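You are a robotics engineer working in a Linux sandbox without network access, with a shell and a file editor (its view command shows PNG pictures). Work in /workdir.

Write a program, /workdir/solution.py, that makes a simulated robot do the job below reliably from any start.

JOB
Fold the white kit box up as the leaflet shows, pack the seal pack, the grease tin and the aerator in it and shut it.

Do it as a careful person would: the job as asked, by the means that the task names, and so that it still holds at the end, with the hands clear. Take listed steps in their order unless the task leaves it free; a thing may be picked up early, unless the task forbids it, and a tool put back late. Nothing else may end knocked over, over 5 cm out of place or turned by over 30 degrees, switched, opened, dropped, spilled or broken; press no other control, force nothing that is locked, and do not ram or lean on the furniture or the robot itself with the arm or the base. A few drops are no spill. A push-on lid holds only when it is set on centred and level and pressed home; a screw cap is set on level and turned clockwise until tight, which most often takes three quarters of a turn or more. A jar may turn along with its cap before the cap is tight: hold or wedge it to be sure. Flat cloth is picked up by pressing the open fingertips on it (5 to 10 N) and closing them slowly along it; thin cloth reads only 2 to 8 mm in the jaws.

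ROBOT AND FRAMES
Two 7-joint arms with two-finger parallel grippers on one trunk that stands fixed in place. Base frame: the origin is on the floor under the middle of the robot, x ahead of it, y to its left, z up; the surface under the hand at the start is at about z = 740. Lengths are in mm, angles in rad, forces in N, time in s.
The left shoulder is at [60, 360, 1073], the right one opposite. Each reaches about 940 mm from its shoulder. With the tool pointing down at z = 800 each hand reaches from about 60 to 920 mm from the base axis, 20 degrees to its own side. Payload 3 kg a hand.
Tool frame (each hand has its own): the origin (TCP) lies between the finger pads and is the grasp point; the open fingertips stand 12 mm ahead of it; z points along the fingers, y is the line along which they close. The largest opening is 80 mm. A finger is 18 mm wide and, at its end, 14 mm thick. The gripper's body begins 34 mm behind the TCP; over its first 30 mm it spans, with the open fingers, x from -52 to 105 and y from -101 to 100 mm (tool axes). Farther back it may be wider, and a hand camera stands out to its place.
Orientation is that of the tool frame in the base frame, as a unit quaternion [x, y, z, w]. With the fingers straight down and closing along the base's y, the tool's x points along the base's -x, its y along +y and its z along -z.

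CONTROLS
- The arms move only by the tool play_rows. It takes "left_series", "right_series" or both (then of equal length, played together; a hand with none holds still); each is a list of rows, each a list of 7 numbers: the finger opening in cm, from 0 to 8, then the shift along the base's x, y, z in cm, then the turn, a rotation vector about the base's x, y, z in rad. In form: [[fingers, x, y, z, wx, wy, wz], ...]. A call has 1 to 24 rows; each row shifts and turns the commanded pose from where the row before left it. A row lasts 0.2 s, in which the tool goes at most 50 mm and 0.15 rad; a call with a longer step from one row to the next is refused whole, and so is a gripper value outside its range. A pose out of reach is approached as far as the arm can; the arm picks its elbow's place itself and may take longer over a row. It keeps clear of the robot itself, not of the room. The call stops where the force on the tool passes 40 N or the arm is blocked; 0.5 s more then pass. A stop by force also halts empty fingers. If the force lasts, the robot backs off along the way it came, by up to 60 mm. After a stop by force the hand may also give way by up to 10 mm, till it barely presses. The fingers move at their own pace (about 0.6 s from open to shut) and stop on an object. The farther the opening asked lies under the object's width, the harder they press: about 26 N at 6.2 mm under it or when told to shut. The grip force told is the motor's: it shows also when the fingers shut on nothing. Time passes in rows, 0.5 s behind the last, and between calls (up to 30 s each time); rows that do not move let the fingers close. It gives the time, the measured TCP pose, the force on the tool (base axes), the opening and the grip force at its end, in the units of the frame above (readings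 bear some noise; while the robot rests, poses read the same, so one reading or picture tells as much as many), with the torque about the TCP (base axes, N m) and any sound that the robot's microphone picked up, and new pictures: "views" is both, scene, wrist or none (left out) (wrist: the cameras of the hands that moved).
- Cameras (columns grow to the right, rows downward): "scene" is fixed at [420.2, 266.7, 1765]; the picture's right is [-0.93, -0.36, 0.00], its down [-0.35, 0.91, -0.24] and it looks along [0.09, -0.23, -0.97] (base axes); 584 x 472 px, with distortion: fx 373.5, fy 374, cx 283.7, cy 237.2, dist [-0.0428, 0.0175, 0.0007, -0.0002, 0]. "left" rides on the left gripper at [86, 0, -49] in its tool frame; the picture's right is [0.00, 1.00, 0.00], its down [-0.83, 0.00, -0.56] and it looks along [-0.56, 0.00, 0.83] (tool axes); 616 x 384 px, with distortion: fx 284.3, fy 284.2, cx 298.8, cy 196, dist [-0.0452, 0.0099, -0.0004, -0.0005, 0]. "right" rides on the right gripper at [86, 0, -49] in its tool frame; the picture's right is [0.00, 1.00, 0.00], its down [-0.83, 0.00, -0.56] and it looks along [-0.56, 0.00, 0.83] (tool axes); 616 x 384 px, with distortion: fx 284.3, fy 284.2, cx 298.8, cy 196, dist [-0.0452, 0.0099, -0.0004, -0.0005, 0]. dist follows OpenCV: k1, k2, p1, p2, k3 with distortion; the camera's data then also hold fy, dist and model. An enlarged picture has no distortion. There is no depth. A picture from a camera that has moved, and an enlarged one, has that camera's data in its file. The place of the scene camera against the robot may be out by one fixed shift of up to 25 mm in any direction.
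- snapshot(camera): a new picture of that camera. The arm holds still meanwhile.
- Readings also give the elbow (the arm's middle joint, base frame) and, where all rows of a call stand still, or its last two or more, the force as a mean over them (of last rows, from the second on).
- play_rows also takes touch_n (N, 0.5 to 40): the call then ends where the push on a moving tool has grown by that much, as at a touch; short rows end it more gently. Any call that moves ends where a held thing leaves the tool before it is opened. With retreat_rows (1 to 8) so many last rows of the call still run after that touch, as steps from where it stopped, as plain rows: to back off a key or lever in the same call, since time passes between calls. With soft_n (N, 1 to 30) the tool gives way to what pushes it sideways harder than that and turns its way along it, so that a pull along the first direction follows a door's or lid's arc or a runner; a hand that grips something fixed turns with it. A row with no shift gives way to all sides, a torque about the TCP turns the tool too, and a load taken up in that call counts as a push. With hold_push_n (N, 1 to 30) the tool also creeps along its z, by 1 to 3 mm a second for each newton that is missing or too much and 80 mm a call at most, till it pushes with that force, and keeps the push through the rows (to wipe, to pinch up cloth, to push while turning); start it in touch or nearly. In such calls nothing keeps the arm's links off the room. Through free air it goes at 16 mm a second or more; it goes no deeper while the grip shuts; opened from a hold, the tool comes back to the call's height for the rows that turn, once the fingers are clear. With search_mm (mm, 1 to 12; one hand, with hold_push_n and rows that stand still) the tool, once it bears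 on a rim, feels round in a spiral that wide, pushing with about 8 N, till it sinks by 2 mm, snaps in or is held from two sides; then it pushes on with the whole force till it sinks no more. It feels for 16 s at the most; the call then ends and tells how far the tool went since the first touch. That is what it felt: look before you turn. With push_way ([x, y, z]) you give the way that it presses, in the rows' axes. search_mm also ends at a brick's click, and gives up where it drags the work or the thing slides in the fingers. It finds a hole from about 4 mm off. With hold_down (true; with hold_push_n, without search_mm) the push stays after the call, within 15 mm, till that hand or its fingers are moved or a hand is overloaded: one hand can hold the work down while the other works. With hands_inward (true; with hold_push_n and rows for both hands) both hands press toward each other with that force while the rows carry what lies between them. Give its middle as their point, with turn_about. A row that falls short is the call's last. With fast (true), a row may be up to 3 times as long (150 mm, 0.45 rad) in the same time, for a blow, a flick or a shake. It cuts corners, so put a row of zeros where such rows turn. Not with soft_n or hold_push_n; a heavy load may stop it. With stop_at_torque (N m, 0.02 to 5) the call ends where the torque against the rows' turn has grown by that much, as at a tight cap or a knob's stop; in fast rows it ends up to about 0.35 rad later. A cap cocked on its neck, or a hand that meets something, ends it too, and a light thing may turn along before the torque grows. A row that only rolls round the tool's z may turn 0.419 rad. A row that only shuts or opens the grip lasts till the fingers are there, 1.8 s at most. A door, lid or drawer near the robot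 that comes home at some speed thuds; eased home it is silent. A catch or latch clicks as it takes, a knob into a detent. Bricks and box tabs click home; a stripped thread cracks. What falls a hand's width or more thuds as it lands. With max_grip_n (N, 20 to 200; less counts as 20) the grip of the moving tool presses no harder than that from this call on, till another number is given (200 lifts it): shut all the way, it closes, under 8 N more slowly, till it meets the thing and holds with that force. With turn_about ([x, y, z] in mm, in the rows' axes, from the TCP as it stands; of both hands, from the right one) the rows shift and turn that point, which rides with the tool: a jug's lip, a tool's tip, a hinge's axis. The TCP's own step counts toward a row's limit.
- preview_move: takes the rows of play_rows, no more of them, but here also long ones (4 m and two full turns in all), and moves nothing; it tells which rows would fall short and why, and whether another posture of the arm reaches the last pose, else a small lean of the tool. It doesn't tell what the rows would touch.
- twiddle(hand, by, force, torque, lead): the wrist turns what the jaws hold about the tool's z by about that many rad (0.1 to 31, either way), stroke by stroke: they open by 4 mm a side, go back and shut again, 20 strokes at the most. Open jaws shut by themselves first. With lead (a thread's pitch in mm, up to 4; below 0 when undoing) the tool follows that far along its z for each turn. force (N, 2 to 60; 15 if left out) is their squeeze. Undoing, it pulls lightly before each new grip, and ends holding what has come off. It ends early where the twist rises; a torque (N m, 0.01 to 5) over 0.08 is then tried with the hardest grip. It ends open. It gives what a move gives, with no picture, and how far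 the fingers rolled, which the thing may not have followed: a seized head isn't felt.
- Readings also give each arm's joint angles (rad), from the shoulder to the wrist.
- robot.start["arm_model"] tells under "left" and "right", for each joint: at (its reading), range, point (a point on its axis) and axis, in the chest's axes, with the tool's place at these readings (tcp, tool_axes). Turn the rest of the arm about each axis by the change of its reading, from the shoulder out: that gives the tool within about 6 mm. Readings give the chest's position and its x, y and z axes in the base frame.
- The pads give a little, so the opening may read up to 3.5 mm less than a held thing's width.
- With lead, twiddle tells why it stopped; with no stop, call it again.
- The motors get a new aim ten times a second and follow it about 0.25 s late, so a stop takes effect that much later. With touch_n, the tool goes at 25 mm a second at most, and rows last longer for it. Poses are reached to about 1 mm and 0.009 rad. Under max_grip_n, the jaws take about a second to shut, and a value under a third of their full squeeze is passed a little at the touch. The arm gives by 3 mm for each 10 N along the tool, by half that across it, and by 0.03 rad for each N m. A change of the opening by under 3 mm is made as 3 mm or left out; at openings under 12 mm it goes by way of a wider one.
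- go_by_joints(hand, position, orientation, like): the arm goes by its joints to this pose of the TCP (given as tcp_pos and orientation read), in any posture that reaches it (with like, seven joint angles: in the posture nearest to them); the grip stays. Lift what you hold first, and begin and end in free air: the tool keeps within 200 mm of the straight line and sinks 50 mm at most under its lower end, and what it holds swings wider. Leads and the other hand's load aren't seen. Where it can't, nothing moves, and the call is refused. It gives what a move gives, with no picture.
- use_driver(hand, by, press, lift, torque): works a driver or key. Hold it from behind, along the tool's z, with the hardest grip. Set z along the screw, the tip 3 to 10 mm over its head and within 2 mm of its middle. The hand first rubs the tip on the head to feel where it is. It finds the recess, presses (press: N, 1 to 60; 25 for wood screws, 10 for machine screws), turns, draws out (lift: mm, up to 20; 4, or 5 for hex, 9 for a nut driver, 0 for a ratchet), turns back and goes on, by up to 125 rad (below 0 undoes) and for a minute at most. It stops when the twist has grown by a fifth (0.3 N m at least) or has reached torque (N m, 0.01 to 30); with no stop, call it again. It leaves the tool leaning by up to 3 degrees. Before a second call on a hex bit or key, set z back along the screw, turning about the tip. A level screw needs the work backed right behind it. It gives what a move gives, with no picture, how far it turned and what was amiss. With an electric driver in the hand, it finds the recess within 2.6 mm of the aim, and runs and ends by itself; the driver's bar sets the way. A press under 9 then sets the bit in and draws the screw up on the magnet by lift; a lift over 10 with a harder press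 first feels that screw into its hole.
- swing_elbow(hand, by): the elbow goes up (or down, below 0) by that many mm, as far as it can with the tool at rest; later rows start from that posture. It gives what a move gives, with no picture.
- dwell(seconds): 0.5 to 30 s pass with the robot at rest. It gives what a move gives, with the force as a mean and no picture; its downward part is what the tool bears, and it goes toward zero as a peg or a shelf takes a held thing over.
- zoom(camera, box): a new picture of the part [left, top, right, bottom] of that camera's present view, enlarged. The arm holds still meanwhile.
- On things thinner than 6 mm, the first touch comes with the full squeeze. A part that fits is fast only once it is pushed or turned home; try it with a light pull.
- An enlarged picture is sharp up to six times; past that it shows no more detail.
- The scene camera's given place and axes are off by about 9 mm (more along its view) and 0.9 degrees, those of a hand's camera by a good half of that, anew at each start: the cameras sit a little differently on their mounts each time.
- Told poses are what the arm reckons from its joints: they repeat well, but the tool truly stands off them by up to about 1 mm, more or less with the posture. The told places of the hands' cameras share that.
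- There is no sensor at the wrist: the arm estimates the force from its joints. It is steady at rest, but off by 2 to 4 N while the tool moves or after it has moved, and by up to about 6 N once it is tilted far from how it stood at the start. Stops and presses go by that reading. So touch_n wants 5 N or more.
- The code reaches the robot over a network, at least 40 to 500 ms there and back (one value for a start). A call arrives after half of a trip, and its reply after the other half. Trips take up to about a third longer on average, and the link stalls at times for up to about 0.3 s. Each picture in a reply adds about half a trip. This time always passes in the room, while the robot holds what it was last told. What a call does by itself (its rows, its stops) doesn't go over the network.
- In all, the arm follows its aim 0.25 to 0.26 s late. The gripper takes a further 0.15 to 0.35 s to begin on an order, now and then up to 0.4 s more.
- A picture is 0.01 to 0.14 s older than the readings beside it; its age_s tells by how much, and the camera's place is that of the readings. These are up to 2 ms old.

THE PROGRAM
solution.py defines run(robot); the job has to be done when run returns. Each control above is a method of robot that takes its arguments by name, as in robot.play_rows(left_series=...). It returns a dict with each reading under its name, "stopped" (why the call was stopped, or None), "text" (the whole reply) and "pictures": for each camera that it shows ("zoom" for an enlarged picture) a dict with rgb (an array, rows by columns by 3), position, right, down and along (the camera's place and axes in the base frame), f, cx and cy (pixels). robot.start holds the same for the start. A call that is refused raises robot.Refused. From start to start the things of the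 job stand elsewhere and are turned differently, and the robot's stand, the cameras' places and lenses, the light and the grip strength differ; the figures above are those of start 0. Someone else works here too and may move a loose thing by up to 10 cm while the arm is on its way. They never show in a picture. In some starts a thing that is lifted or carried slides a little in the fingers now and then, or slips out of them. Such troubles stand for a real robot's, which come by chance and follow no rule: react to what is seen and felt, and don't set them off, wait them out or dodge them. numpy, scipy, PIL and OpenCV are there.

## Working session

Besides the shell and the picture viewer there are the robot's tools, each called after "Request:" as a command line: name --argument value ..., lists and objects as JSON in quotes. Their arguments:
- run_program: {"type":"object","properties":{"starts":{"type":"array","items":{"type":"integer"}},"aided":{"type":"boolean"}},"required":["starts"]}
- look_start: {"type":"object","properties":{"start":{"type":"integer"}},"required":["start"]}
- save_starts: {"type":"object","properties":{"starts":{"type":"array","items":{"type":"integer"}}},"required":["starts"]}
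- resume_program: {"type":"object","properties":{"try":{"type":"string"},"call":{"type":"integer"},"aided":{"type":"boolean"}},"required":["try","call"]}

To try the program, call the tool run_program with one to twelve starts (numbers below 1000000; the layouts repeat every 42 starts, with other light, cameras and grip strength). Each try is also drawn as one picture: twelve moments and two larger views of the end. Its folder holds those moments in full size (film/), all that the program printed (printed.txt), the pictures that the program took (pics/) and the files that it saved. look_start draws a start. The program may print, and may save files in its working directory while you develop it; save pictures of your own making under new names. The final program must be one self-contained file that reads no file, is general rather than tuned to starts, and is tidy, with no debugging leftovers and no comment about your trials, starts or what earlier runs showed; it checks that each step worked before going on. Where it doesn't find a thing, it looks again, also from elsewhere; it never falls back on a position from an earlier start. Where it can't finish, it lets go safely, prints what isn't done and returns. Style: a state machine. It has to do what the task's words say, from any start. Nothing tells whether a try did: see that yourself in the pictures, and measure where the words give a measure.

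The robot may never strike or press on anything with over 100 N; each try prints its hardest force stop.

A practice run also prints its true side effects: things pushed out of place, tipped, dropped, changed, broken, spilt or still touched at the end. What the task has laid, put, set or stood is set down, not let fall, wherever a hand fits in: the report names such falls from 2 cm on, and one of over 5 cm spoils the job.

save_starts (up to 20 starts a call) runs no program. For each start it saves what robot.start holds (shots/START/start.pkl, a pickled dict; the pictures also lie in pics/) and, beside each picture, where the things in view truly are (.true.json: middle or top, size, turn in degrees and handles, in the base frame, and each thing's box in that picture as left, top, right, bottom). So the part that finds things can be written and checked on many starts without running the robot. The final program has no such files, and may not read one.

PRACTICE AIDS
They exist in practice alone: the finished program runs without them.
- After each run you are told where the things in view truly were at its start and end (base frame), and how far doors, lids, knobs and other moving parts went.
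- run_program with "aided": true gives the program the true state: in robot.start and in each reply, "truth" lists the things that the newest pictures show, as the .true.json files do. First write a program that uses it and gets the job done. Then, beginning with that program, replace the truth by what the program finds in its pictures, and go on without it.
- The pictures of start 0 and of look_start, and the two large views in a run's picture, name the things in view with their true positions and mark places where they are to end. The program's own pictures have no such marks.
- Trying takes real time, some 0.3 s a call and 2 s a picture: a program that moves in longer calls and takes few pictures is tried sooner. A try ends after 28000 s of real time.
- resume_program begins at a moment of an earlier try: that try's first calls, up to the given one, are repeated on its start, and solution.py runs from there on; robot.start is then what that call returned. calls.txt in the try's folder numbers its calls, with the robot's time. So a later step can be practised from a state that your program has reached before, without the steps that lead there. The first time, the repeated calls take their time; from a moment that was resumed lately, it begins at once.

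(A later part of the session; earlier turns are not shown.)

```bash
cd /workdir/src; sed -n 1,470p e_job.py
```

```text
FINGERTIPS = vec(0, 0, TIP)


def upright(hand, spin, lean=0.0):
    """Fingers down, the camera toward the robot and then spun outward; the wrist leans away by `lean`."""
    return turn(vec(0, 1, 0), lean) @ tool_axes(-UP, vec(-cos(spin), SIDE_OF[hand] * sin(spin), 0))


def lowest_tip(rotation):
    """The lower edge of the fingertips, in the tool frame."""
    return vec(-8 * np.clip(rotation[2, 0] * 10, -1, 1), 0, TIP)


def pad_tip(rotation, facing, gap):
    """The tip of the pad that looks along `facing`, in the tool frame."""
    return vec(0, -gap / 2 * np.sign(facing @ rotation[:, 1]), TIP)


def back_tip(rotation, facing, gap):
    """The tip of the finger's back that looks along `facing`, in the tool frame."""
    return vec(0, (gap / 2 + FINGER) * np.sign(facing @ rotation[:, 1]), TIP)


def lid_point(opening, x, along, above=0.0):
    """A point by the lid, in the box frame, when the back wall is up and the lid `opening` degrees ajar."""
    return vec(x, WALL_Y - along * cos(opening) + above * sin(opening),
               CARD / 2 + WALL_HEIGHT + along * sin(opening) + above * cos(opening))


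def pitched(point, angle):
    """A point of the box when the box is tipped forward over the foot of its front wall."""
    foot = vec(0, -98, 0)
    return foot + turn(vec(1, 0, 0), angle) @ (point - foot)


# ---------------------------------------------------------------------------- the job

FRONT_STAGES = [dict(zip(("front", "top", "inner"), angles))
                for angles in ((0, 0, 0), (20, 4, 4), (45, 8, 6), (51, 30, 12), (51, 56, 35), (51, 56, 60), (90, 70, 108))]
LID_STAGES = [{"back": back, "lid": lid, "flap": flap, **dict.fromkeys(WINGS, wing)} for back, lid, flap, wing in (
    (28, 18, 55, 60), (38, 20, 55, 60), (48, 25, 55, 62), (58, 35, 55, 65), (82, 45, 55, 86), (84, 56, 55, 87),
    (86, 68, 55, 88), (88, 80, 55, 88), (88, 80, 88, 88), (89, 91, 88, 89))]
SURVEY_POSES = ((470, 270, 1130, 0, 12), (560, 400, 1080, 60, 5), (600, 200, 1100, 20, 0), (480, 430, 1100, -20, 15))
WORK_SPACE = vec((-185, -310, 0), (185, -310, 0), (185, 405, 0), (-185, 405, 0))


class Job:
    """One method for each state; it checks its work and returns the next state."""

    def __init__(self, robot):
        self.arms = Arms(robot)
        self.box = self.plan = self.target = None
        self.items = {}
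        self.packed = []
        self.folded = set()
        self.tray_held = False
        self.carried = None

    # ---- the box frame

    @property
    def fore(self):
        return "left" if self.box.axes[1, 1] < 0 else "right"

    @property
    def aft(self):
        return OTHER[self.fore]

    def way(self, x, y, z):
        return self.box.axes @ vec(x, y, z)

    def tilt(self, toward_x=0.0, toward_y=0.0):
        """The turn that leans an upright thing toward +X and then toward +Y."""
        x, y, _ = self.box.axes.T
        return turn(np.cross(UP, y), toward_y) @ turn(np.cross(UP, x), toward_x)

    def stance(self, hand, spin, toward_x=0.0, toward_y=0.0):
        """Fingers down, the camera toward the robot and then spun to the hand's own side; then leant."""
        own = -1 if hand == self.fore else 1
        return self.tilt(toward_x, toward_y) @ tool_axes(-UP, self.way(-cos(spin), own * sin(spin), 0))

    def pose(self, point, rotation, gap=None, on_tool=FINGERTIPS):
        """The pose that brings a point of the tool to a point of the box frame."""
        return Pose(self.box.to_base(point) - rotation @ on_tool, rotation, gap)

    def where(self, hand, on_tool=FINGERTIPS):
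        return self.box.to_box(self.arms.position(hand) + self.arms.rotation(hand) @ on_tool)

    def felt(self, hand):
        return self.arms.force(hand) @ self.box.axes

    # ---- small moves and checks

    def raised(self, hand, height):
        position = self.arms.aim[hand].position
        return Pose(vec(*position[:2], max(BENCH + height, position[2] + 15)))

    def lift(self, *hands, height=90):
        self.arms.move({hand: [self.raised(hand, 0), self.raised(hand, height)] for hand in hands})
        self.arms.settle(*hands)

    def park(self, *hands):
        """Take the hands to where they are out of the way and their cameras see the box."""
        lid_up = self.box["back"] > 0 or self.tray_held
        paths = {}
        for hand in hands:
            own = -1 if hand == self.fore else 1
            point = (0, own * 310, 270) if lid_up else (0, 70 + own * 260, 200)
            paths[hand] = [self.raised(hand, 270 if lid_up else 100), self.pose(point, self.stance(hand, 90), 80)]
        self.arms.move(paths)
        for hand in hands:
            self.arms.straighten(hand)

    def grip_card(self, hand, what):
        self.arms.set_gap(hand, 0)
        self.check_grip(hand, what)

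    def check_grip(self, hand, what):
        if not 1.2 < self.arms.gap(hand) < 5.5:
            raise Trouble(f"the {what} is not between the fingers")

    def press_with(self, hand, force):
        """Trim the place of a hand that bears on something until it feels this force."""
        for _ in range(2):
            self.arms.shift(hand, self.box.axes @ np.clip((self.felt(hand) - force) / vec(4, 4, 3.2), -4, 4))

    def locate(self, free=(), hands=tuple(SIDE_OF), seeds=()):
        """Measure the box's place and the `free` creases; look again from elsewhere if it isn't found."""
        for shift in (None, (-50, 0, 60), (90, 0, 0)):
            if shift:
                self.arms.move({hand: [Pose(self.arms.aim[hand].position + self.way(*shift))] for hand in hands})
            views = [self.arms.view(hand) for hand in hands]
            box = find_box(views, self.box, (() if self.tray_held else PLACE) + tuple(free), seeds)
            hits, share = support(views, box)
            if hits >= 30 and share > 0.38:
                self.box = box
                return views
        raise Trouble("the box was not found")

    def look_over(self):
        """Measure the folded box and its lid from above; return the fore hand's view."""
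        ahead = -150 if self.box["back"] > 75 else -85
        places = {self.fore: (20, ahead, 270), self.aft: (20, ahead + 320, 310)}
        self.arms.move({hand: [self.raised(hand, point[2]), self.pose(point, self.stance(hand, 0, 15), 80)]
                        for hand, point in places.items()})
        return self.locate(("back", "lid", "flap", *WINGS), list(places), [{}] + LID_STAGES)[0]

    def check_unmoved(self, hand):
        """With this hand's camera, make sure that the box still lies where it was measured."""
        views = [self.arms.view(hand)]
        box = fit_box(views, self.box, PLACE)
        if support(views, box)[0] < 15 or np.linalg.norm(box.origin - self.box.origin) > 5:
            raise Trouble("the box has been moved")

    # ---- finding everything

    def survey(self):
        views = []
        for x, y, z, spin, lean in SURVEY_POSES:
            self.arms.move({hand: [Pose(vec(x, y * side, z), upright(hand, spin, lean), 80)]
                            for hand, side in SIDE_OF.items()})
            views += [self.arms.view(hand) for hand in SIDE_OF]
            self.box = fit_box(views, BenchMap(views).find_blank(), PLACE, reaches=(14, 7, 4))
            if all(self.spot(name, views) for name in ITEMS):
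                break
        else:
            raise Trouble("not all three things were found")
        views += self.calibration_views()
        self.box = fit_box(views, self.box, PLACE, reaches=(12, 6, 3, 2.5), calibrate=True)
        if support(views, self.box)[1] < 0.7:
            for mount in self.arms.mounts.values():
                mount[:] = 0
            raise Trouble("the blank was not found, or was moved while it was looked at")
        for name in ITEMS:
            self.spot(name, views)
        self.plan = BenchMap(views)
        self.plan.survey(self.box, self.items.values())
        self.target = self.choose_target()
        return self.clear

    def calibration_views(self):
        """Views of the blank from several sides, which show how the cameras sit on the hands."""
        x, y, _ = self.box.to_base((0, 85, 0))
        x, y = np.clip(x, 520, 640), np.clip(y, -60, 60)
        views = []
        for ahead, aside, z, spin in ((-40, 200, 950, 10), (0, 220, 980, 85), (50, 220, 1000, 160)):
            self.arms.move({hand: [Pose(vec(x + ahead, y + aside * side, z), upright(hand, spin))]
                            for hand, side in SIDE_OF.items()})
            views += [self.arms.view(hand) for hand in SIDE_OF]
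        return views

    def spot(self, name, views):
        """Look for an item all over the bench; keep the sighting from the nearest camera."""
        sightings = []
        for view in views:
            for item in find_items(view, name, (640, 0), (330, 680), cell=2.0):
                ring = vec(*item.place, BENCH) + (item.radius + 22) * np.array(
                    [(cos(a), sin(a), 0) for a in range(0, 360, 10)])
                if is_bench(view.colours(ring[None])).mean() > 0.25:
                    sightings.append((np.linalg.norm(vec(*item.place, BENCH) - view.position), item))
        if sightings:
            self.items[name] = min(sightings, key=lambda sighting: sighting[0])[1]
        return bool(sightings)

    def choose_target(self):
        """Where to fold: square to the bench, between the arms, over the bench and clear of the leaflet.
        The finger that lifts the near side must be either on the bench or off it, not on its edge."""
        y, edge = 85 * SIDE_OF[self.fore], self.plan.edge
        limit = self.plan.depth(y - 260, y + 260) - 215
        x = max(edge + 72, min(edge + 108, 590), min(555, limit))
        if 118 < x - edge < 168:
            x = edge + (168 if edge + 168 <= min(limit, 580) else 118)
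        return Box({"x": x, "y": y, "yaw": 180 * round(self.box["yaw"] / 180)})

    # ---- making room

    def clear(self):
        """Set aside the items that lie where the blank or the hands have to go."""
        for name, item in self.items.items():
            cell = np.linalg.norm(self.plan.points - item.place, axis=-1).argmin()
            if self.room().flat[cell] < item.radius + 4:
                self.set_aside(name)
                return self.clear
        return self.place

    def room(self):
        """For each cell of the plan, how far it is from the work place and from the blank's way there."""
        stages = [self.box.changed({k: self.box[k] + (self.target[k] - self.box[k]) * t for k in PLACE})
                  for t in np.linspace(0, 1, 12)]
        outlines = [self.target.to_base(WORK_SPACE)] + [outline for box in stages for outline in box.outlines()]
        return self.plan.distance_to(self.plan.footprint(outlines))

    def hand_for(self, item):
        return self.fore if self.box.to_box(vec(*item.place, 0))[1] < 70 else self.aft

    def set_aside(self, name):
        """Move an item to the nearest free place that is within easy reach."""
        plan, item = self.plan, self.items[name]
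        hand = self.hand_for(item)
        reach = np.linalg.norm(plan.points - SHOULDER[hand], axis=-1)
        margins = [self.room() - item.radius - 20, plan.distance_to(~plan.top) - item.radius - 35,
                   plan.distance_to(plan.tall) - 130, reach - 400, 700 - reach]
        margins += [np.linalg.norm(plan.points - other.place, axis=-1) - other.radius - item.radius - 45
                    for other in self.items.values() if other is not item]
        cost = np.linalg.norm(plan.points - item.place, axis=-1) + 50 * sum(np.maximum(-m, 0) for m in margins)
        place = plan.points.reshape(-1, 2)[cost.argmin()]
        self.arms.go(OTHER[hand], self.raised(OTHER[hand], 260), self.standby(OTHER[hand]))
        self.carry(hand, vec(*place, BENCH), self.pick(name, hand), 40)

    def standby(self, hand):
        return Pose(vec(590, 400 * SIDE_OF[hand], BENCH + 285), upright(hand, 90), 80)

    def place(self):
        self.take_stock(tolerance=1)
        return self.sides

    def take_stock(self, free=(), seeds=(), tolerance=2.5):
        """Measure the box from the parking places, and bring it to its working place if it isn't there."""
        for _ in range(6):
            self.park(*SIDE_OF)
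            views = self.locate(free, seeds=seeds)
            ahead, aside, _ = (self.box.origin - self.target.origin) / tolerance
            if -4 < ahead < 9 and abs(aside) < 25 and abs(self.target["yaw"] - self.box["yaw"]) < 2.5 * tolerance:
                return views
            standing = [side for side in (NEAR, FAR) if self.box["side", side] > 68]
            if standing:
                self.take_side(standing[0])
                self.bring_home([self.fore], 0)
                self.arms.set_gap(self.fore, 30)
            else:
                self.press_blank()
                self.bring_home(list(SIDE_OF), 6)
            self.lift(*SIDE_OF)
        raise Trouble("the box did not get to its working place")

    def press_blank(self):
        """Both hands press their fingertips on the blank, so that it slides with them."""
        def over(height):
            return {hand: [self.pose((0, y, CARD + height), self.stance(hand, 90), 80)]
                    for hand, y in ((self.fore, -50), (self.aft, 240))}

        self.arms.move(over(100))
        self.check_unmoved(self.aft)
        self.arms.move(over(14))
        self.arms.move(over(-2.6), step=4)

    def side_hold(self, side, pitch=0.0, gap=0.0, lift=0.0):
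        return self.pose(pitched(vec(SIDE_X * side, 0, 26 + lift), pitch),
                         self.stance(self.fore, 90, 0, -15 - pitch), gap)

    def take_side(self, side):
        """The fore hand grips the middle of a standing side."""
        self.arms.go(self.fore, self.side_hold(side, gap=40, lift=55))
        self.check_unmoved(self.aft)
        self.arms.settle(self.fore)
        self.arms.go(self.fore, self.side_hold(side, gap=40), step=15)
        self.grip_card(self.fore, "side")

    def bring_home(self, hands, slip):
        """Slide the box to its working place with these hands, which go further by the slip expected."""
        aim, box, target = self.arms.aim, self.box, self.target
        off = box.origin - target.origin
        swing, goal = turn(UP, target["yaw"] - box["yaw"]), target.origin - unit(off) * min(slip, np.linalg.norm(off))
        self.arms.move({hand: [Pose(goal + swing @ (aim[hand].position - box.origin), swing @ aim[hand].rotation)]
                        for hand in hands}, step=8)
        self.box = box.changed({k: target[k] for k in PLACE})

    # ---- side walls and ears

    def hold_down(self, y, force):
        """The aft hand pins the flat lid to the bench."""
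        rotation = self.stance(self.aft, 90, 0, 24)

        def at(height):
            return self.pose((0, y, CARD + height), rotation, 80, lowest_tip(rotation))

        self.arms.go(self.aft, at(75))
        self.check_unmoved(self.fore)
        self.arms.go(self.aft, at(16))
        self.arms.go(self.aft, at(-force / 2.8), step=4)
        self.press_with(self.aft, vec(0, 0, force))

    def let_up(self):
        self.arms.shift(self.fore, self.way(0, -90, 10))
        self.park(self.fore)
        self.lift(self.aft)

    def sides(self):
        self.take_stock(SIDES, [dict(zip(SIDES, angles)) for angles in itertools.product((0, 25, 55, 82), repeat=2)])
        side = next((side for side in (FAR, NEAR) if self.box["side", side] < 68), None)
        if side is None:
            return self.ears
        self.hold_down(168, 28)
        self.press_with(self.aft, vec(-6 * side, 0, 28))
        if self.box["side", side] > 15 or self.break_crease(side):
            self.fold_over(side)
        self.let_up()
        return self.sides

    def side_finger(self, side, y):
        """Poses of the fore hand by the place of its pad's tip: outward from a side's crease, and up."""
        rotation = self.stance(self.fore, 90, 3 * side, -18)
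        tip = pad_tip(rotation, self.way(-side, 0, 0), 80) + lowest_tip(rotation) - FINGERTIPS

        def at(outward, height):
            return self.pose(((SIDE_X + outward) * side, y - 1.3 * max(0, height - 36), height), rotation, 80, tip)

        def now():
            x, _, z = self.where(self.fore, tip)
            return x * side - SIDE_X, z

        return at, now

    def break_crease(self, side):
        """Press a pad against the flat side's cut edge and lift it by friction; tell whether it came up."""
        arms, hand, push = self.arms, self.fore, 14.0
        at, now = self.side_finger(side, 78)
        arms.go(hand, at(SIDE_HEIGHT + 7, 70), at(SIDE_HEIGHT + 7, 12))
        arms.settle(hand)
        idle = self.felt(hand)
        arms.go(hand, at(SIDE_HEIGHT + 5, -2.5), step=4)
        floor, radius = now()[1], SIDE_HEIGHT - 3
        for _ in range(4):
            arms.go(hand, at(radius, -3.5), step=3)
            missing = push - (self.felt(hand) - idle)[0] * side
            if missing < 2:
                break
            radius -= min(missing / 2.5, 2.5)
        for start, end in ((0, 10), (10, 22), (22, 48)):
            arms.go(hand, *[at(radius * cos(a) - 2 * sin(a), floor + radius * sin(a) + 2 * cos(a))
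                            for a in steps(start, end, (end - start) // 4)])
            pressure = (self.felt(hand) - idle) @ vec(side * cos(end), 0, sin(end))
            if pressure < 2.5:
                break
            radius -= np.clip((push - pressure) / 2.5, -2, 3)
        else:
            arms.wait(2)
        arms.go(hand, at(SIDE_HEIGHT + 3, now()[1] * 0.8), at(SIDE_HEIGHT + 7, 12), step=8)
        return pressure >= 2.5

    def fold_over(self, side):
        """Push a started side far past upright, then let it spring back gently to about upright."""
        arms, hand = self.arms, self.fore
        at, now = self.side_finger(side, 70)
        start, overlap = 19, 13.8
        arms.go(hand, *[at(SIDE_HEIGHT + 7, z) for z in ((70, 12) if now()[1] > 45 else (12,))])
        arms.settle(hand)
        arms.go(hand, at(SIDE_HEIGHT + 6, 2), step=5)
        short = SIDE_HEIGHT - overlap
        arc = [at(SIDE_HEIGHT * cos(a) + 1.4 * sin(a) - 2, SIDE_HEIGHT * sin(a) - overlap) if a < 90 else
               at(short * cos(a) - 0.6 * sin(a), 1.4 + short * sin(a) + 0.6 * cos(a))
               for a in np.linspace(start, 150, 21)]
        arms.go(hand, *arc)
        arms.wait(8)
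        arms.go(hand, *arc[:10:-1], at(14, 36), at(14, 72), step=10)
        arms.settle(hand)

    def ears(self):
        self.take_stock(SIDES)
        self.hold_down(285, 24)
        for end, side in itertools.product((-1, 1), (FAR, NEAR)):
            if ("ear", side, end) not in self.folded:
                self.twist_ear(side, end)
        self.let_up()
        return self.front_wall

    def twist_ear(self, side, end):
        arms, hand = self.arms, self.fore
        ahead = self.way(0, end, 0)
        axis = np.cross(ahead, self.way(-side, 0, 0))

        def at(angle, height, gap):
            swing = turn(axis, angle)
            point = vec(SIDE_X * side, EAR_Y * end, height) + 43 * (swing @ ahead) @ self.box.axes
            return self.pose(point, swing @ self.stance(hand, 90), gap)

        arms.go(hand, at(0, 72, 40))
        arms.settle(hand)
        arms.go(hand, at(0, 30, 40), step=15)
        self.grip_card(hand, "ear")
        arms.go(hand, *[at(a, 31.5, 0) for a in steps(0, 135, 24)])
        arms.wait(8)
        self.check_grip(hand, "ear")
        arms.go(hand, *[at(a, 31.5, 0) for a in steps(135, 84, 8)])
        self.folded.add(("ear", side, end))
        self.box = self.box.changed({("ear", side, end): 80})
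        arms.set_gap(hand, 24)
        arms.go(hand, at(84, 72, 24), step=15)

    # ---- the rolled front wall

    def front_wall(self):
        arms = self.arms
        views = self.take_stock(SIDES)
        self.box = max((self.box.changed(stage) for stage in FRONT_STAGES),
                       key=lambda box: cover(views, box) + 30 * support(views, box)[0])
        arms.go(self.aft, self.side_grip(0, 40, 70))
        self.check_unmoved(self.fore)
        arms.go(self.fore, self.front_finger(-215, 110, 10))
        arms.settle(self.aft)
        arms.go(self.aft, self.side_grip(0, 40), step=15)
        self.grip_card(self.aft, "near side")
        if self.box["top"] + self.box["inner"] < 60:
            self.raise_front_wall()
            self.roll_inner_wall(10)
        elif self.box["front"] < 80:
            self.catch_front_wall()
            self.roll_inner_wall(110)
        else:
            arms.go(self.aft, self.side_grip(0, 0, -3))
            arms.go(self.fore, *[self.front_finger(-70, height, 0, pad=True) for height in (80, 14)], step=15)
        if not any(self.lock_inner_wall() for _ in range(3)):
            raise Trouble("the front wall's tabs did not click home")
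        self.box = self.box.changed({name: 90 for name in ("front", "top", "inner", *SIDES, *FRONT_EARS)})
        arms.set_gap(self.aft, 30)
        self.lift(*SIDE_OF)
        return self.back_wall

    def side_grip(self, angle, gap=0.0, lift=0.0):
        """The aft hand's pose on the near side when the blank is tipped up about the end of its flap."""
        heel, grip, swing = vec(0, FLAP_END, 0), vec(-SIDE_X, 53, 16), self.tilt(0, angle)
        point = heel + (swing @ self.box.axes @ (grip - heel)) @ self.box.axes + UP * lift
        return self.pose(point, swing @ self.tilt(-2.5 * angle) @ self.stance(self.aft, 90, 0, 20), gap)

    def front_finger(self, y, height, lean, gap=50.0, pad=False):
        """A pose of the fore hand by the back of its rear finger, or by the pad of its rear finger."""
        rotation = self.stance(self.fore, 0, 0, -lean)
        tip = pad_tip(rotation, self.way(0, -1, 0), gap) if pad else back_tip(rotation, self.way(0, 1, 0), gap)
        return self.pose((-55, y, height), rotation, gap, tip)
```

```bash
cd /workdir/src; sed -n 471,1000p e_job.py
```

```text
    def raise_front_wall(self):
        """The aft hand tips the blank up by its near side, so that a finger gets below the front end."""
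        arms, fore, aft, finger = self.arms, self.fore, self.aft, self.front_finger
        arms.move({aft: [self.side_grip(3.2)], fore: [finger(-215, 30, 10)]}, step=10)
        arms.settle(fore)
        arms.go(fore, finger(-212, 15.5, 10), step=8)
        arms.go(fore, finger(FRONT_END + 3.5, 15.5, 10), step=4)
        radius, angles = -FRONT_END - WALL_Y, steps(3.2, 0, 6)
        span = FLAP_END + WALL_Y
        arms.move({aft: [self.side_grip(a) for a in angles],
                   fore: [finger(FLAP_END - span * cos(a) - math.sqrt(radius ** 2 - (31.5 - span * sin(a)) ** 2) + CARD,
                                 15.5, 10) for a in angles]})
        arms.go(aft, self.side_grip(0, 0, -3))
        arms.go(fore, *[finger(-WALL_Y - radius * cos(a) + 16 * sin(10), radius * sin(a) - 16 * cos(10), 10)
                        for a in steps(18.5, 90, 12)[:-1]], finger(-WALL_Y, 83, 10))

    def catch_front_wall(self):
        """Push a curled front wall upright with the front finger, while the rear one passes over it."""
        def at(y, height, lean, gap):
            rotation = self.stance(self.fore, 0, 0, -lean)
            return self.pose((-55, y, height), rotation, gap, pad_tip(rotation, self.way(0, 1, 0), gap))

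        self.arms.go(self.aft, self.side_grip(0, 0, -3))
        self.arms.go(self.fore, at(-175, 80, 25, 80), at(-165, 28, 25, 80), step=15)
        self.arms.go(self.fore, at(-130, 32, 25, 80), at(-98.5, 38, 25, 80), step=5)
        self.arms.go(self.fore, at(-98.5, 38, 25, 42), at(-98.5, 32, 10, 42), step=3)

    def roll_inner_wall(self, start):
        """Roll the inner wall over the ears, first with the back of the rear finger and then with its pad."""
        finger, path = self.front_finger, []
        for angle in range(start, 151, 10):
            top = min(angle, 90) * 0.85
            y, z = (vec(-WALL_Y, 49.4) + 6.9 * vec(sin(top), cos(top)) +
                    (28 + 13 * min(1, angle / 140)) * vec(sin(angle), cos(angle)))
            lean = 10 * min(1, (150 - angle) / 50)
            if angle < 90:
                path.append(finger(y, z, lean))
            else:
                y -= 7 * (angle == 90)
                path.append(finger(y, z, lean, min(50, y + 98 + (150 - angle) / 4), pad=True))
        for first in range(0, len(path), 3):
            self.arms.go(self.fore, *path[first:first + 3], step=3.5)

    def lock_inner_wall(self):
        """Pinch both walls together and tell whether the tabs clicked. Rolling the hand shears the walls:
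        first the tabs up and over the floor, then down into their slots. The palm presses them home."""
        arms, hand, clicks = self.arms, self.fore, self.arms.clicks

        def pinch(gap, lean, height):
            width = max(gap, 9.5 + 35 * sin(lean))
            pose = self.front_finger(-98.5 + width - 35 * sin(lean), height, -lean, width, pad=True)
            arms.go(hand, pose._replace(gap=gap), step=3)
            arms.wait(0.5)

        for stage in ((29, 10, 14), (25, 10, 14), (21.5, 8, 14.5), (18, 6, 15), (14, 3, 15.5), (2, 0, 16.5)):
            pinch(*stage)
        if arms.gap(hand) < 6:
            raise Trouble("the front wall is not between the fingers")
        if arms.gap(hand) > 11.5:
            return False
        for stage in ((2, 0, 14.5), (2, 4, 13), (2, 8, 12)):
            pinch(*stage)
        arms.set_gap(hand, 30)
        arms.go(hand, *[self.pose((-55, -93.5, height), self.stance(hand, 0)) for height in (12, -6)], step=3)
        arms.wait(1)
        home = arms.clicks > clicks or self.where(hand)[2] < 3.5
        arms.go(hand, self.pose((-55, -93.5, 14), self.stance(hand, 0)), step=10)
        return home

    # ---- back wall, wings and flap

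    def hold_tray(self, free=(), seeds=()):
        """The fore hand takes the tray by its near side and keeps it until the flap is folded."""
        if not self.tray_held:
            self.take_stock(free, seeds)
            self.take_side(NEAR)
            self.tray_held = True

    def flap_grip(self, back, lid, flap, gap, x=30, pitch=0.0, off=0.0, pull=0.0):
        """The aft hand's pose on the flap when the creases stand at these angles."""
        point = vec(x, WALL_Y, CARD / 2)
        for length, angle in ((WALL_HEIGHT, back), (LID_LENGTH + pull, back + lid), (21 + off, back + lid + flap)):
            point += length * vec(0, cos(angle), sin(angle))
        return self.pose(pitched(point, pitch), self.stance(self.aft, 0, 0, 90 - pitch - back - lid - flap), gap)

    def back_wall(self):
        """Tip the tray forward to get at the flap, then pull the lid upright by it."""
        arms, fore, aft, grip = self.arms, self.fore, self.aft, self.flap_grip
        self.hold_tray()
        arms.go(aft, self.pose((0, 400, 140), self.stance(aft, 45, 0, 30), 80), grip(-3, 0, 0, 80, pitch=22, off=45))
        arms.settle(aft)
        arms.go(fore, *[self.side_hold(NEAR, pitch) for pitch in steps(0, 22, 6)])
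        arms.go(aft, grip(-3, 0, 0, 80, pitch=22), step=20)
        self.grip_card(aft, "flap")
        pitches = steps(22, 0, 7)
        arms.move({fore: [self.side_hold(NEAR, pitch, lift=-4 * (pitch == 0)) for pitch in pitches],
                   aft: [grip(22 - pitch, 0, 0, 0, pitch=pitch, pull=(22 - pitch) / 8) for pitch in pitches]})
        self.box = self.box.changed({"back": 38, "lid": 22})
        arms.go(aft, *[grip(angle, 0, 0, 0, pull=3) for angle in steps(22, 90, 12)], grip(90, 12, -10, 0, pull=3))
        arms.wait(6)
        arms.go(aft, *[grip(90 - 30 * t, 12 + 38 * t, -10, 0) for t in steps(0, 1, 6)])
        arms.wait(6)
        self.check_grip(aft, "flap")
        arms.go(aft, grip(56, 38, 0, 0))
        arms.set_gap(aft, 80)
        arms.go(aft, grip(48, 26, 0, 80), step=15)
        self.draw_back(aft, 40)
        return self.wings

    def draw_back(self, hand, distance):
        self.arms.shift(hand, -distance * self.arms.aim[hand].rotation[:, 2], step=20)

    def measure_lid(self):
        """Find how the back wall and the lid stand, now that they have sprung back."""
        free = ["back", "lid"] + [name for name in (("wing", FAR), ("wing", NEAR), "flap") if name in self.folded]
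        seeds = [{"back": back, "lid": lid} for back in range(18, 66, 5) for lid in range(4, 45, 8)]
        self.hold_tray(free, seeds)
        self.arms.go(self.aft, self.pose((0, 150, 340), self.stance(self.aft, 0, 0, 10), 80))
        self.arms.settle(self.aft)
        self.locate(free, [self.aft], seeds)

    def wings(self):
        for side in (FAR, NEAR):
            if ("wing", side) not in self.folded:
                self.measure_lid()
                self.twist_wing(side)
        return self.flap

    def twist_wing(self, side):
        arms, hand = self.arms, self.aft
        back, slope = self.box["back"], self.box["back"] + self.box["lid"]
        along, inward = vec(0, cos(slope), sin(slope)), vec(0, -sin(slope), cos(slope))
        hinge = vec(WING_X * side, WALL_Y + WALL_HEIGHT * cos(back), CARD / 2 + WALL_HEIGHT * sin(back))

        def at(angle, gap, off=0.0):
            across = vec(side, 0, 0) * cos(angle) + inward * sin(angle)
            z, x = -along * cos(15) - across * sin(15), along * sin(15) - across * cos(15)
            return self.pose(hinge + 150 * along + 25 * across - off * z, tool_axes(self.way(*z), self.way(*x)), gap)

        arms.go(hand, self.pose(hinge * vec(0, 1, 1) + 250 * along, self.stance(hand, 60, 0, 12), 80), at(0, 80, 95))
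        arms.settle(hand)
        arms.go(hand, at(0, 80), step=20)
        self.grip_card(hand, "wing")
        arms.go(hand, *[at(angle, 0) for angle in steps(0, 104, 18)])
        arms.wait(8)
        self.check_grip(hand, "wing")
        arms.go(hand, *[at(angle, 0) for angle in steps(104, 62, 7)])
        self.folded.add(("wing", side))
        self.box = self.box.changed({("wing", side): 60})
        arms.set_gap(hand, 24)
        self.draw_back(hand, 95)

    def flap(self):
        arms, hand = self.arms, self.aft
        self.measure_lid()
        back, lid = self.box["back"], self.box["lid"]
        ease = max(0.0, back + lid - 46) / 2

        def at(eased, angle, gap, off=0.0):
            return self.flap_grip(back - ease * eased, lid - ease * eased, angle, gap, x=50, off=off)

        arms.go(hand, at(0, 0, 80, 45))
        arms.settle(hand)
        arms.go(hand, at(0, 0, 80), step=20)
        self.grip_card(hand, "flap")
        arms.go(hand, *[at(t, 95 * t, 0) for t in steps(0, 1, 18)])
        arms.wait(8)
        self.check_grip(hand, "flap")
        arms.go(hand, *[at(1 - t, 95 - 40 * t, 0) for t in steps(0, 1, 5)])
        self.folded.add("flap")
        self.box = self.box.changed({"flap": 55})
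        arms.set_gap(hand, 30)
        self.draw_back(hand, 70)
        self.park(hand)
        arms.set_gap(self.fore, 30)
        self.tray_held = False
        self.lift(self.fore)
        return self.pack

    # ---- the items

    def grasp_rotation(self, item, hand):
        """The way to hold the hand that reaches the item and keeps clearest of the other things."""
        if item.heading is None:
            spins = np.arange(-30, 181, 15.0)
        else:
            spin = (180 - item.heading) * SIDE_OF[hand] % 180
            spins = [s for s in (spin - 180, spin, spin + 180) if -50 <= s <= 200]
        rims = np.vstack([RIMS[name][1] @ matrix.T + shift for name, (matrix, shift) in self.box.placements().items()])
        tall = self.plan.points[self.plan.tall][::3]
        others = [other for other in self.items.values() if other.name != item.name]
        half = ITEMS[item.name].width / 2 + 12 + FINGER / 2

        def rotation(spin, lean):
            return upright(hand, spin) @ turn(vec(0, 1, 0), lean)

        def merit(spin, lean):
            x, y, z = rotation(spin, lean)[:2].T
            fingers = item.place + np.outer((-half, half), y)
            body = item.place - 70 * z + np.array([y * k for k in range(-90, 91, 30)] + [x * 90, x * 50, -x * 35])
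            gaps = [np.linalg.norm(fingers - other.place, axis=1).min() - other.radius - 12 for other in others]
            for points, obstacles, size in ((fingers, rims[rims[:, 2] > BENCH + 6, :2], 12), (body, tall, 10),
                                            (body, rims[rims[:, 2] > BENCH + 54, :2], 25),
                                            (item.place - [200 * z], rims[rims[:, 2] > BENCH + 120, :2], 65)):
                if len(obstacles):
                    gaps.append(np.linalg.norm(points[:, None] - obstacles, axis=-1).min() - size)
            overreach = max(0, np.linalg.norm(item.place - 300 * z - SHOULDER[hand]) - REACH)
            return min(gaps + [8 if lean else 25]) - overreach - abs(spin - 70) / 50 - abs(lean) / 5

        return rotation(*max(itertools.product(spins, (0, -10, 10, -20, 20, 30)), key=lambda way: merit(*way)))

    def sight(self, name, hand):
        """Measure an item with this hand's camera; tell how far it lies from where it was thought to be."""
        known = self.items[name]
        found = find_items(self.arms.view(hand), name, known.place, (170, 170))
        if not found:
            return None
        self.items[name] = min(found, key=lambda item: np.linalg.norm(item.place - known.place))
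        return np.linalg.norm(self.items[name].place - known.place)

    def search(self, name):
        """Look for a lost item from several places."""
        for x, y, z, spin, lean in SURVEY_POSES:
            self.arms.move({hand: [self.raised(hand, 300), Pose(vec(x, y * side, z), upright(hand, spin, lean), 80)]
                            for hand, side in SIDE_OF.items()})
            if self.spot(name, [self.arms.view(hand) for hand in SIDE_OF]):
                return
        raise Trouble(f"the {name} was not found")

    def pick(self, name, hand, lean=True):
        """Take an item by its upper half; return the hand's rotation."""
        arms, width = self.arms, ITEMS[name].width

        def over(height, gap=None):
            return Pose(vec(*self.items[name].place, BENCH + height) - rotation @ FINGERTIPS, rotation, gap)

        travel, moved = 260 if self.box["back"] else 130, math.inf
        for _ in range(8):
            rotation, close = self.grasp_rotation(self.items[name], hand), moved < 25
            arms.go(hand, *([over(60)] if close else [self.raised(hand, travel), over(travel, 80), over(130)]))
            moved = self.sight(name, hand)
            if moved is None:
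                self.search(name)
                raise Trouble(f"the {name} was not where it had been")
            if close and moved < 4:
                break
        else:
            raise Trouble(f"the {name} does not lie still")
        arms.settle(hand)
        rotation = self.grasp_rotation(self.items[name], hand)
        if not lean and rotation[2, 2] > -0.999:
            raise Trouble(f"the {name} cannot be taken from straight above")
        arms.go(hand, over(34, width + 24), step=15)
        if arms.touch(hand, over(8.5), 12):
            raise Trouble(f"a finger came down on something by the {name}")
        arms.set_gap(hand, 0, max_grip_n=20)
        if abs(arms.gap(hand) - width + 1) > 4:
            raise Trouble(f"the {name} is not between the fingers")
        self.carried = name, hand
        return rotation

    def carry(self, hand, place, rotation, height):
        """Carry the held item at this height, set it down at a place in the base frame and let go."""
        arms, (name, _) = self.arms, self.carried

        def over(lift):
            return Pose(place + UP * (8.5 + lift) - rotation @ FINGERTIPS, rotation)

        arms.go(hand, self.raised(hand, 0), self.raised(hand, height + 8.5 + TIP), over(height), over(min(height, 60)),
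                step=25)
        arms.settle(hand)
        arms.go(hand, over(min(height, 16)), step=12)
        arms.touch(hand, over(-2), 6)
        arms.set_gap(hand, ITEMS[name].width + 12)
        self.carried = None
        self.items[name] = self.items[name]._replace(place=place[:2])
        arms.go(hand, over(90), step=25, max_grip_n=200)

    def pack(self):
        self.look_over()
        name = next((name for name in ITEMS if name not in self.packed), None)
        if name is None:
            return self.shut
        self.park(*SIDE_OF)
        kind, hand = ITEMS[name], self.hand_for(self.items[name])
        if self.grasp_rotation(self.items[name], hand)[2, 2] > -0.999:
            self.set_aside(name)
            return self.pack
        self.pick(name, hand, lean=False)
        self.carry(hand, self.box.to_base((*kind.slot, CARD)), self.stance(hand, 90), 70 if hand == self.fore else 250)
        self.arms.go(hand, self.pose((*kind.slot, 130), self.stance(hand, 90), 80))
        moved = self.sight(name, hand)
        if moved is None or moved > 20:
            raise Trouble(f"the {name} is not in its place in the box")
        self.packed.append(name)
        return self.pack

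    # ---- shutting

    def shut(self):
        """See how far the lid has got, and choose the next step by that."""
        self.look_over()
        opening = 180 - self.box["back"] - self.box["lid"]
        if opening > 55 or min(self.box[wing] for wing in WINGS) < 72:
            return self.tuck_wings
        if opening > 5:
            return self.tuck_flap
        return None

    def lid_finger(self, point, lean):
        """A pose of the aft hand by the tip of its near finger; the far one hangs beside the lid."""
        rotation = self.stance(self.aft, 90, 15, lean)
        return self.pose(point, rotation, 80, pad_tip(rotation, self.way(1, 0, 0), 80))

    def bring_lid_over(self, opening, along):
        """While the fore hand holds the front wall, push the lid from behind until it is only this far open."""
        arms, fore, aft = self.arms, self.fore, self.aft

        def wall(height, gap):
            return self.pose((0, -93.2, height), self.stance(fore, 0), gap)

        self.park(aft)
        arms.move({aft: [self.lid_finger((48, 320, 270), 30), self.lid_finger((48, 300, 125), 70)],
                   fore: [wall(270, 36), wall(110, 36)]})
        self.check_unmoved(fore)
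        arms.settle(*SIDE_OF)
        arms.go(fore, wall(65, 36), wall(36, 36), step=15)
        arms.set_gap(fore, 0)
        if not 7 < arms.gap(fore) < 12:
            raise Trouble("the front wall is not between the fingers")
        arc = [self.lid_finger((48, WALL_Y + 171 * cos(slope), 171 * sin(slope)), min(70, 135 - slope))
               for slope in range(46, 90, 8)]
        arms.go(aft, *arc, *[self.lid_finger(lid_point(a, 48, along, 1.4), 45) for a in steps(95, opening, 4)],
                step=10)
        arms.set_gap(fore, 30)

    def tuck_wings(self):
        """Squeeze the lid's wings in from both sides and lower them between the side walls."""
        arms, fore, aft = self.arms, self.fore, self.aft
        along, wide, low = 125, 63, 21

        def lid_finger(opening, x):
            return self.lid_finger(lid_point(opening, x, along, 1.4), min(45, opening))

        def wing_finger(opening, x):
            rotation = self.stance(fore, 90, -20, min(30, opening - 12))
            return self.pose(lid_point(opening, -x, along + 10, -16), rotation, 80,
                             back_tip(rotation, self.way(1, 0, 0), 80))

        self.bring_lid_over(wide, along)
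        arms.go(fore, self.raised(fore, 85), self.pose((-60, -170, 130), self.stance(fore, 45, 0, -10), 80),
                self.pose((-190, -60, 170), self.stance(fore, 90, -10)), wing_finger(wide, 125))
        arms.settle(fore)
        arms.move({aft: [lid_finger(wide, 3.5)], fore: [wing_finger(wide, 81)]}, step=4)
        openings = steps(wide, low, 18)
        arms.move({aft: [lid_finger(a, 3.5) for a in openings], fore: [wing_finger(a, 81) for a in openings]},
                  touch_n=20)
        arms.move({aft: [lid_finger(low, 30)], fore: [wing_finger(low, 115)]}, step=8)
        self.box = self.box.changed({"back": 87, "lid": 93 - low, **dict.fromkeys(WINGS, 88)})
        self.park(*SIDE_OF)
        return self.shut

    def tuck_flap(self):
        """With the aft hand as a stop behind the box, bend the flap under and press the lid home."""
        arms, fore, aft = self.arms, self.fore, self.aft
        ajar, caught = 21, 10.5

        def stop(y, height):
            return self.pose((0, y, height), self.stance(aft, 90, 0, 22), 0, vec(-9, 0, TIP))

        def astride(opening, along, gap, above=1.4):
            rotation = self.stance(fore, 0, 0, opening - 20)
            return self.pose(lid_point(opening, 0, along, above), rotation, gap,
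                             pad_tip(rotation, self.way(0, -1, 0), gap))

        self.park(aft)
        arms.move({aft: [stop(130, 150), stop(125, 40)],
                   fore: [self.pose((0, -120, 270), self.stance(fore, 0), 80), astride(ajar, 150, 80, 70)]})
        arms.settle(*SIDE_OF)
        arms.move({aft: [stop(97, 40)], fore: [astride(ajar, 150, 80)]}, step=8)
        arms.go(fore, *[astride(ajar, 150 - 22 * t, 80 - 30 * t) for t in steps(0, 1, 10)])
        arms.go(fore, *[astride(a, 128, 50) for a in steps(ajar, caught, 7)])
        arms.go(fore, astride(caught, 160, 50), step=8)
        arms.go(fore, *[astride(a, 160, 50) for a in steps(caught, -1.2, 7)])
        arms.wait(5)
        arms.shift(fore, 60 * UP, step=10)
        arms.go(aft, stop(125, 40), step=10)
        self.box = self.box.changed({"back": 88, "lid": 92, "flap": 88})
        self.park(*SIDE_OF)
        return self.shut

    # ---- when a step fails

    def let_go(self):
        """Set down what is carried, open the hands and take them up and away from the work."""
        arms = self.arms
        if self.carried:
            name, hand = self.carried
            self.carried = None
            if arms.gap(hand) > ITEMS[name].width / 2:
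                arms.touch(hand, Pose(vec(*arms.aim[hand].position[:2], BENCH + 6 + TIP)), 6)
                self.items[name] = self.items[name]._replace(place=arms.position(hand)[:2])
        order = (self.aft, self.fore) if self.box else tuple(SIDE_OF)
        for hand in order:
            wide = 80 if self.tray_held and hand == self.aft else min(80, arms.gap(hand) + 22)
            arms.set_gap(hand, max(arms.aim[hand].gap, wide), max_grip_n=200)
            self.draw_back(hand, 60)
        self.tray_held = False
        for hand in order:
            arms.shift(hand, vec(0, 50 * SIDE_OF[hand], 30))
        arms.move({hand: [self.raised(hand, 270), self.standby(hand)] for hand in order})


STATES = ("survey", "clear", "place", "sides", "ears", "front_wall", "back_wall", "wings", "flap", "pack",
          "shut", "tuck_wings", "tuck_flap")
AFTER_TROUBLE = {"tuck_wings": "shut", "tuck_flap": "shut"}


def run(robot):
    job = Job(robot)
    state, visits, failures = job.survey, Counter(), Counter()
    while state:
        name = state.__name__
        visits[name] += 1
        if visits[name] > 20 or failures[name] > 3:
            print("Not done:", ", ".join(STATES[STATES.index(name):]))
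            return
        try:
            state = state()
            failures[name] = 0
        except Trouble as trouble:
            print(f"{name}: {trouble}")
            failures[name] += 1
            state = getattr(job, AFTER_TROUBLE.get(name, name))
            try:
                job.let_go()
            except Trouble as second:
                print(f"while letting go: {second}")
    print("The box is folded, packed and shut.")
```

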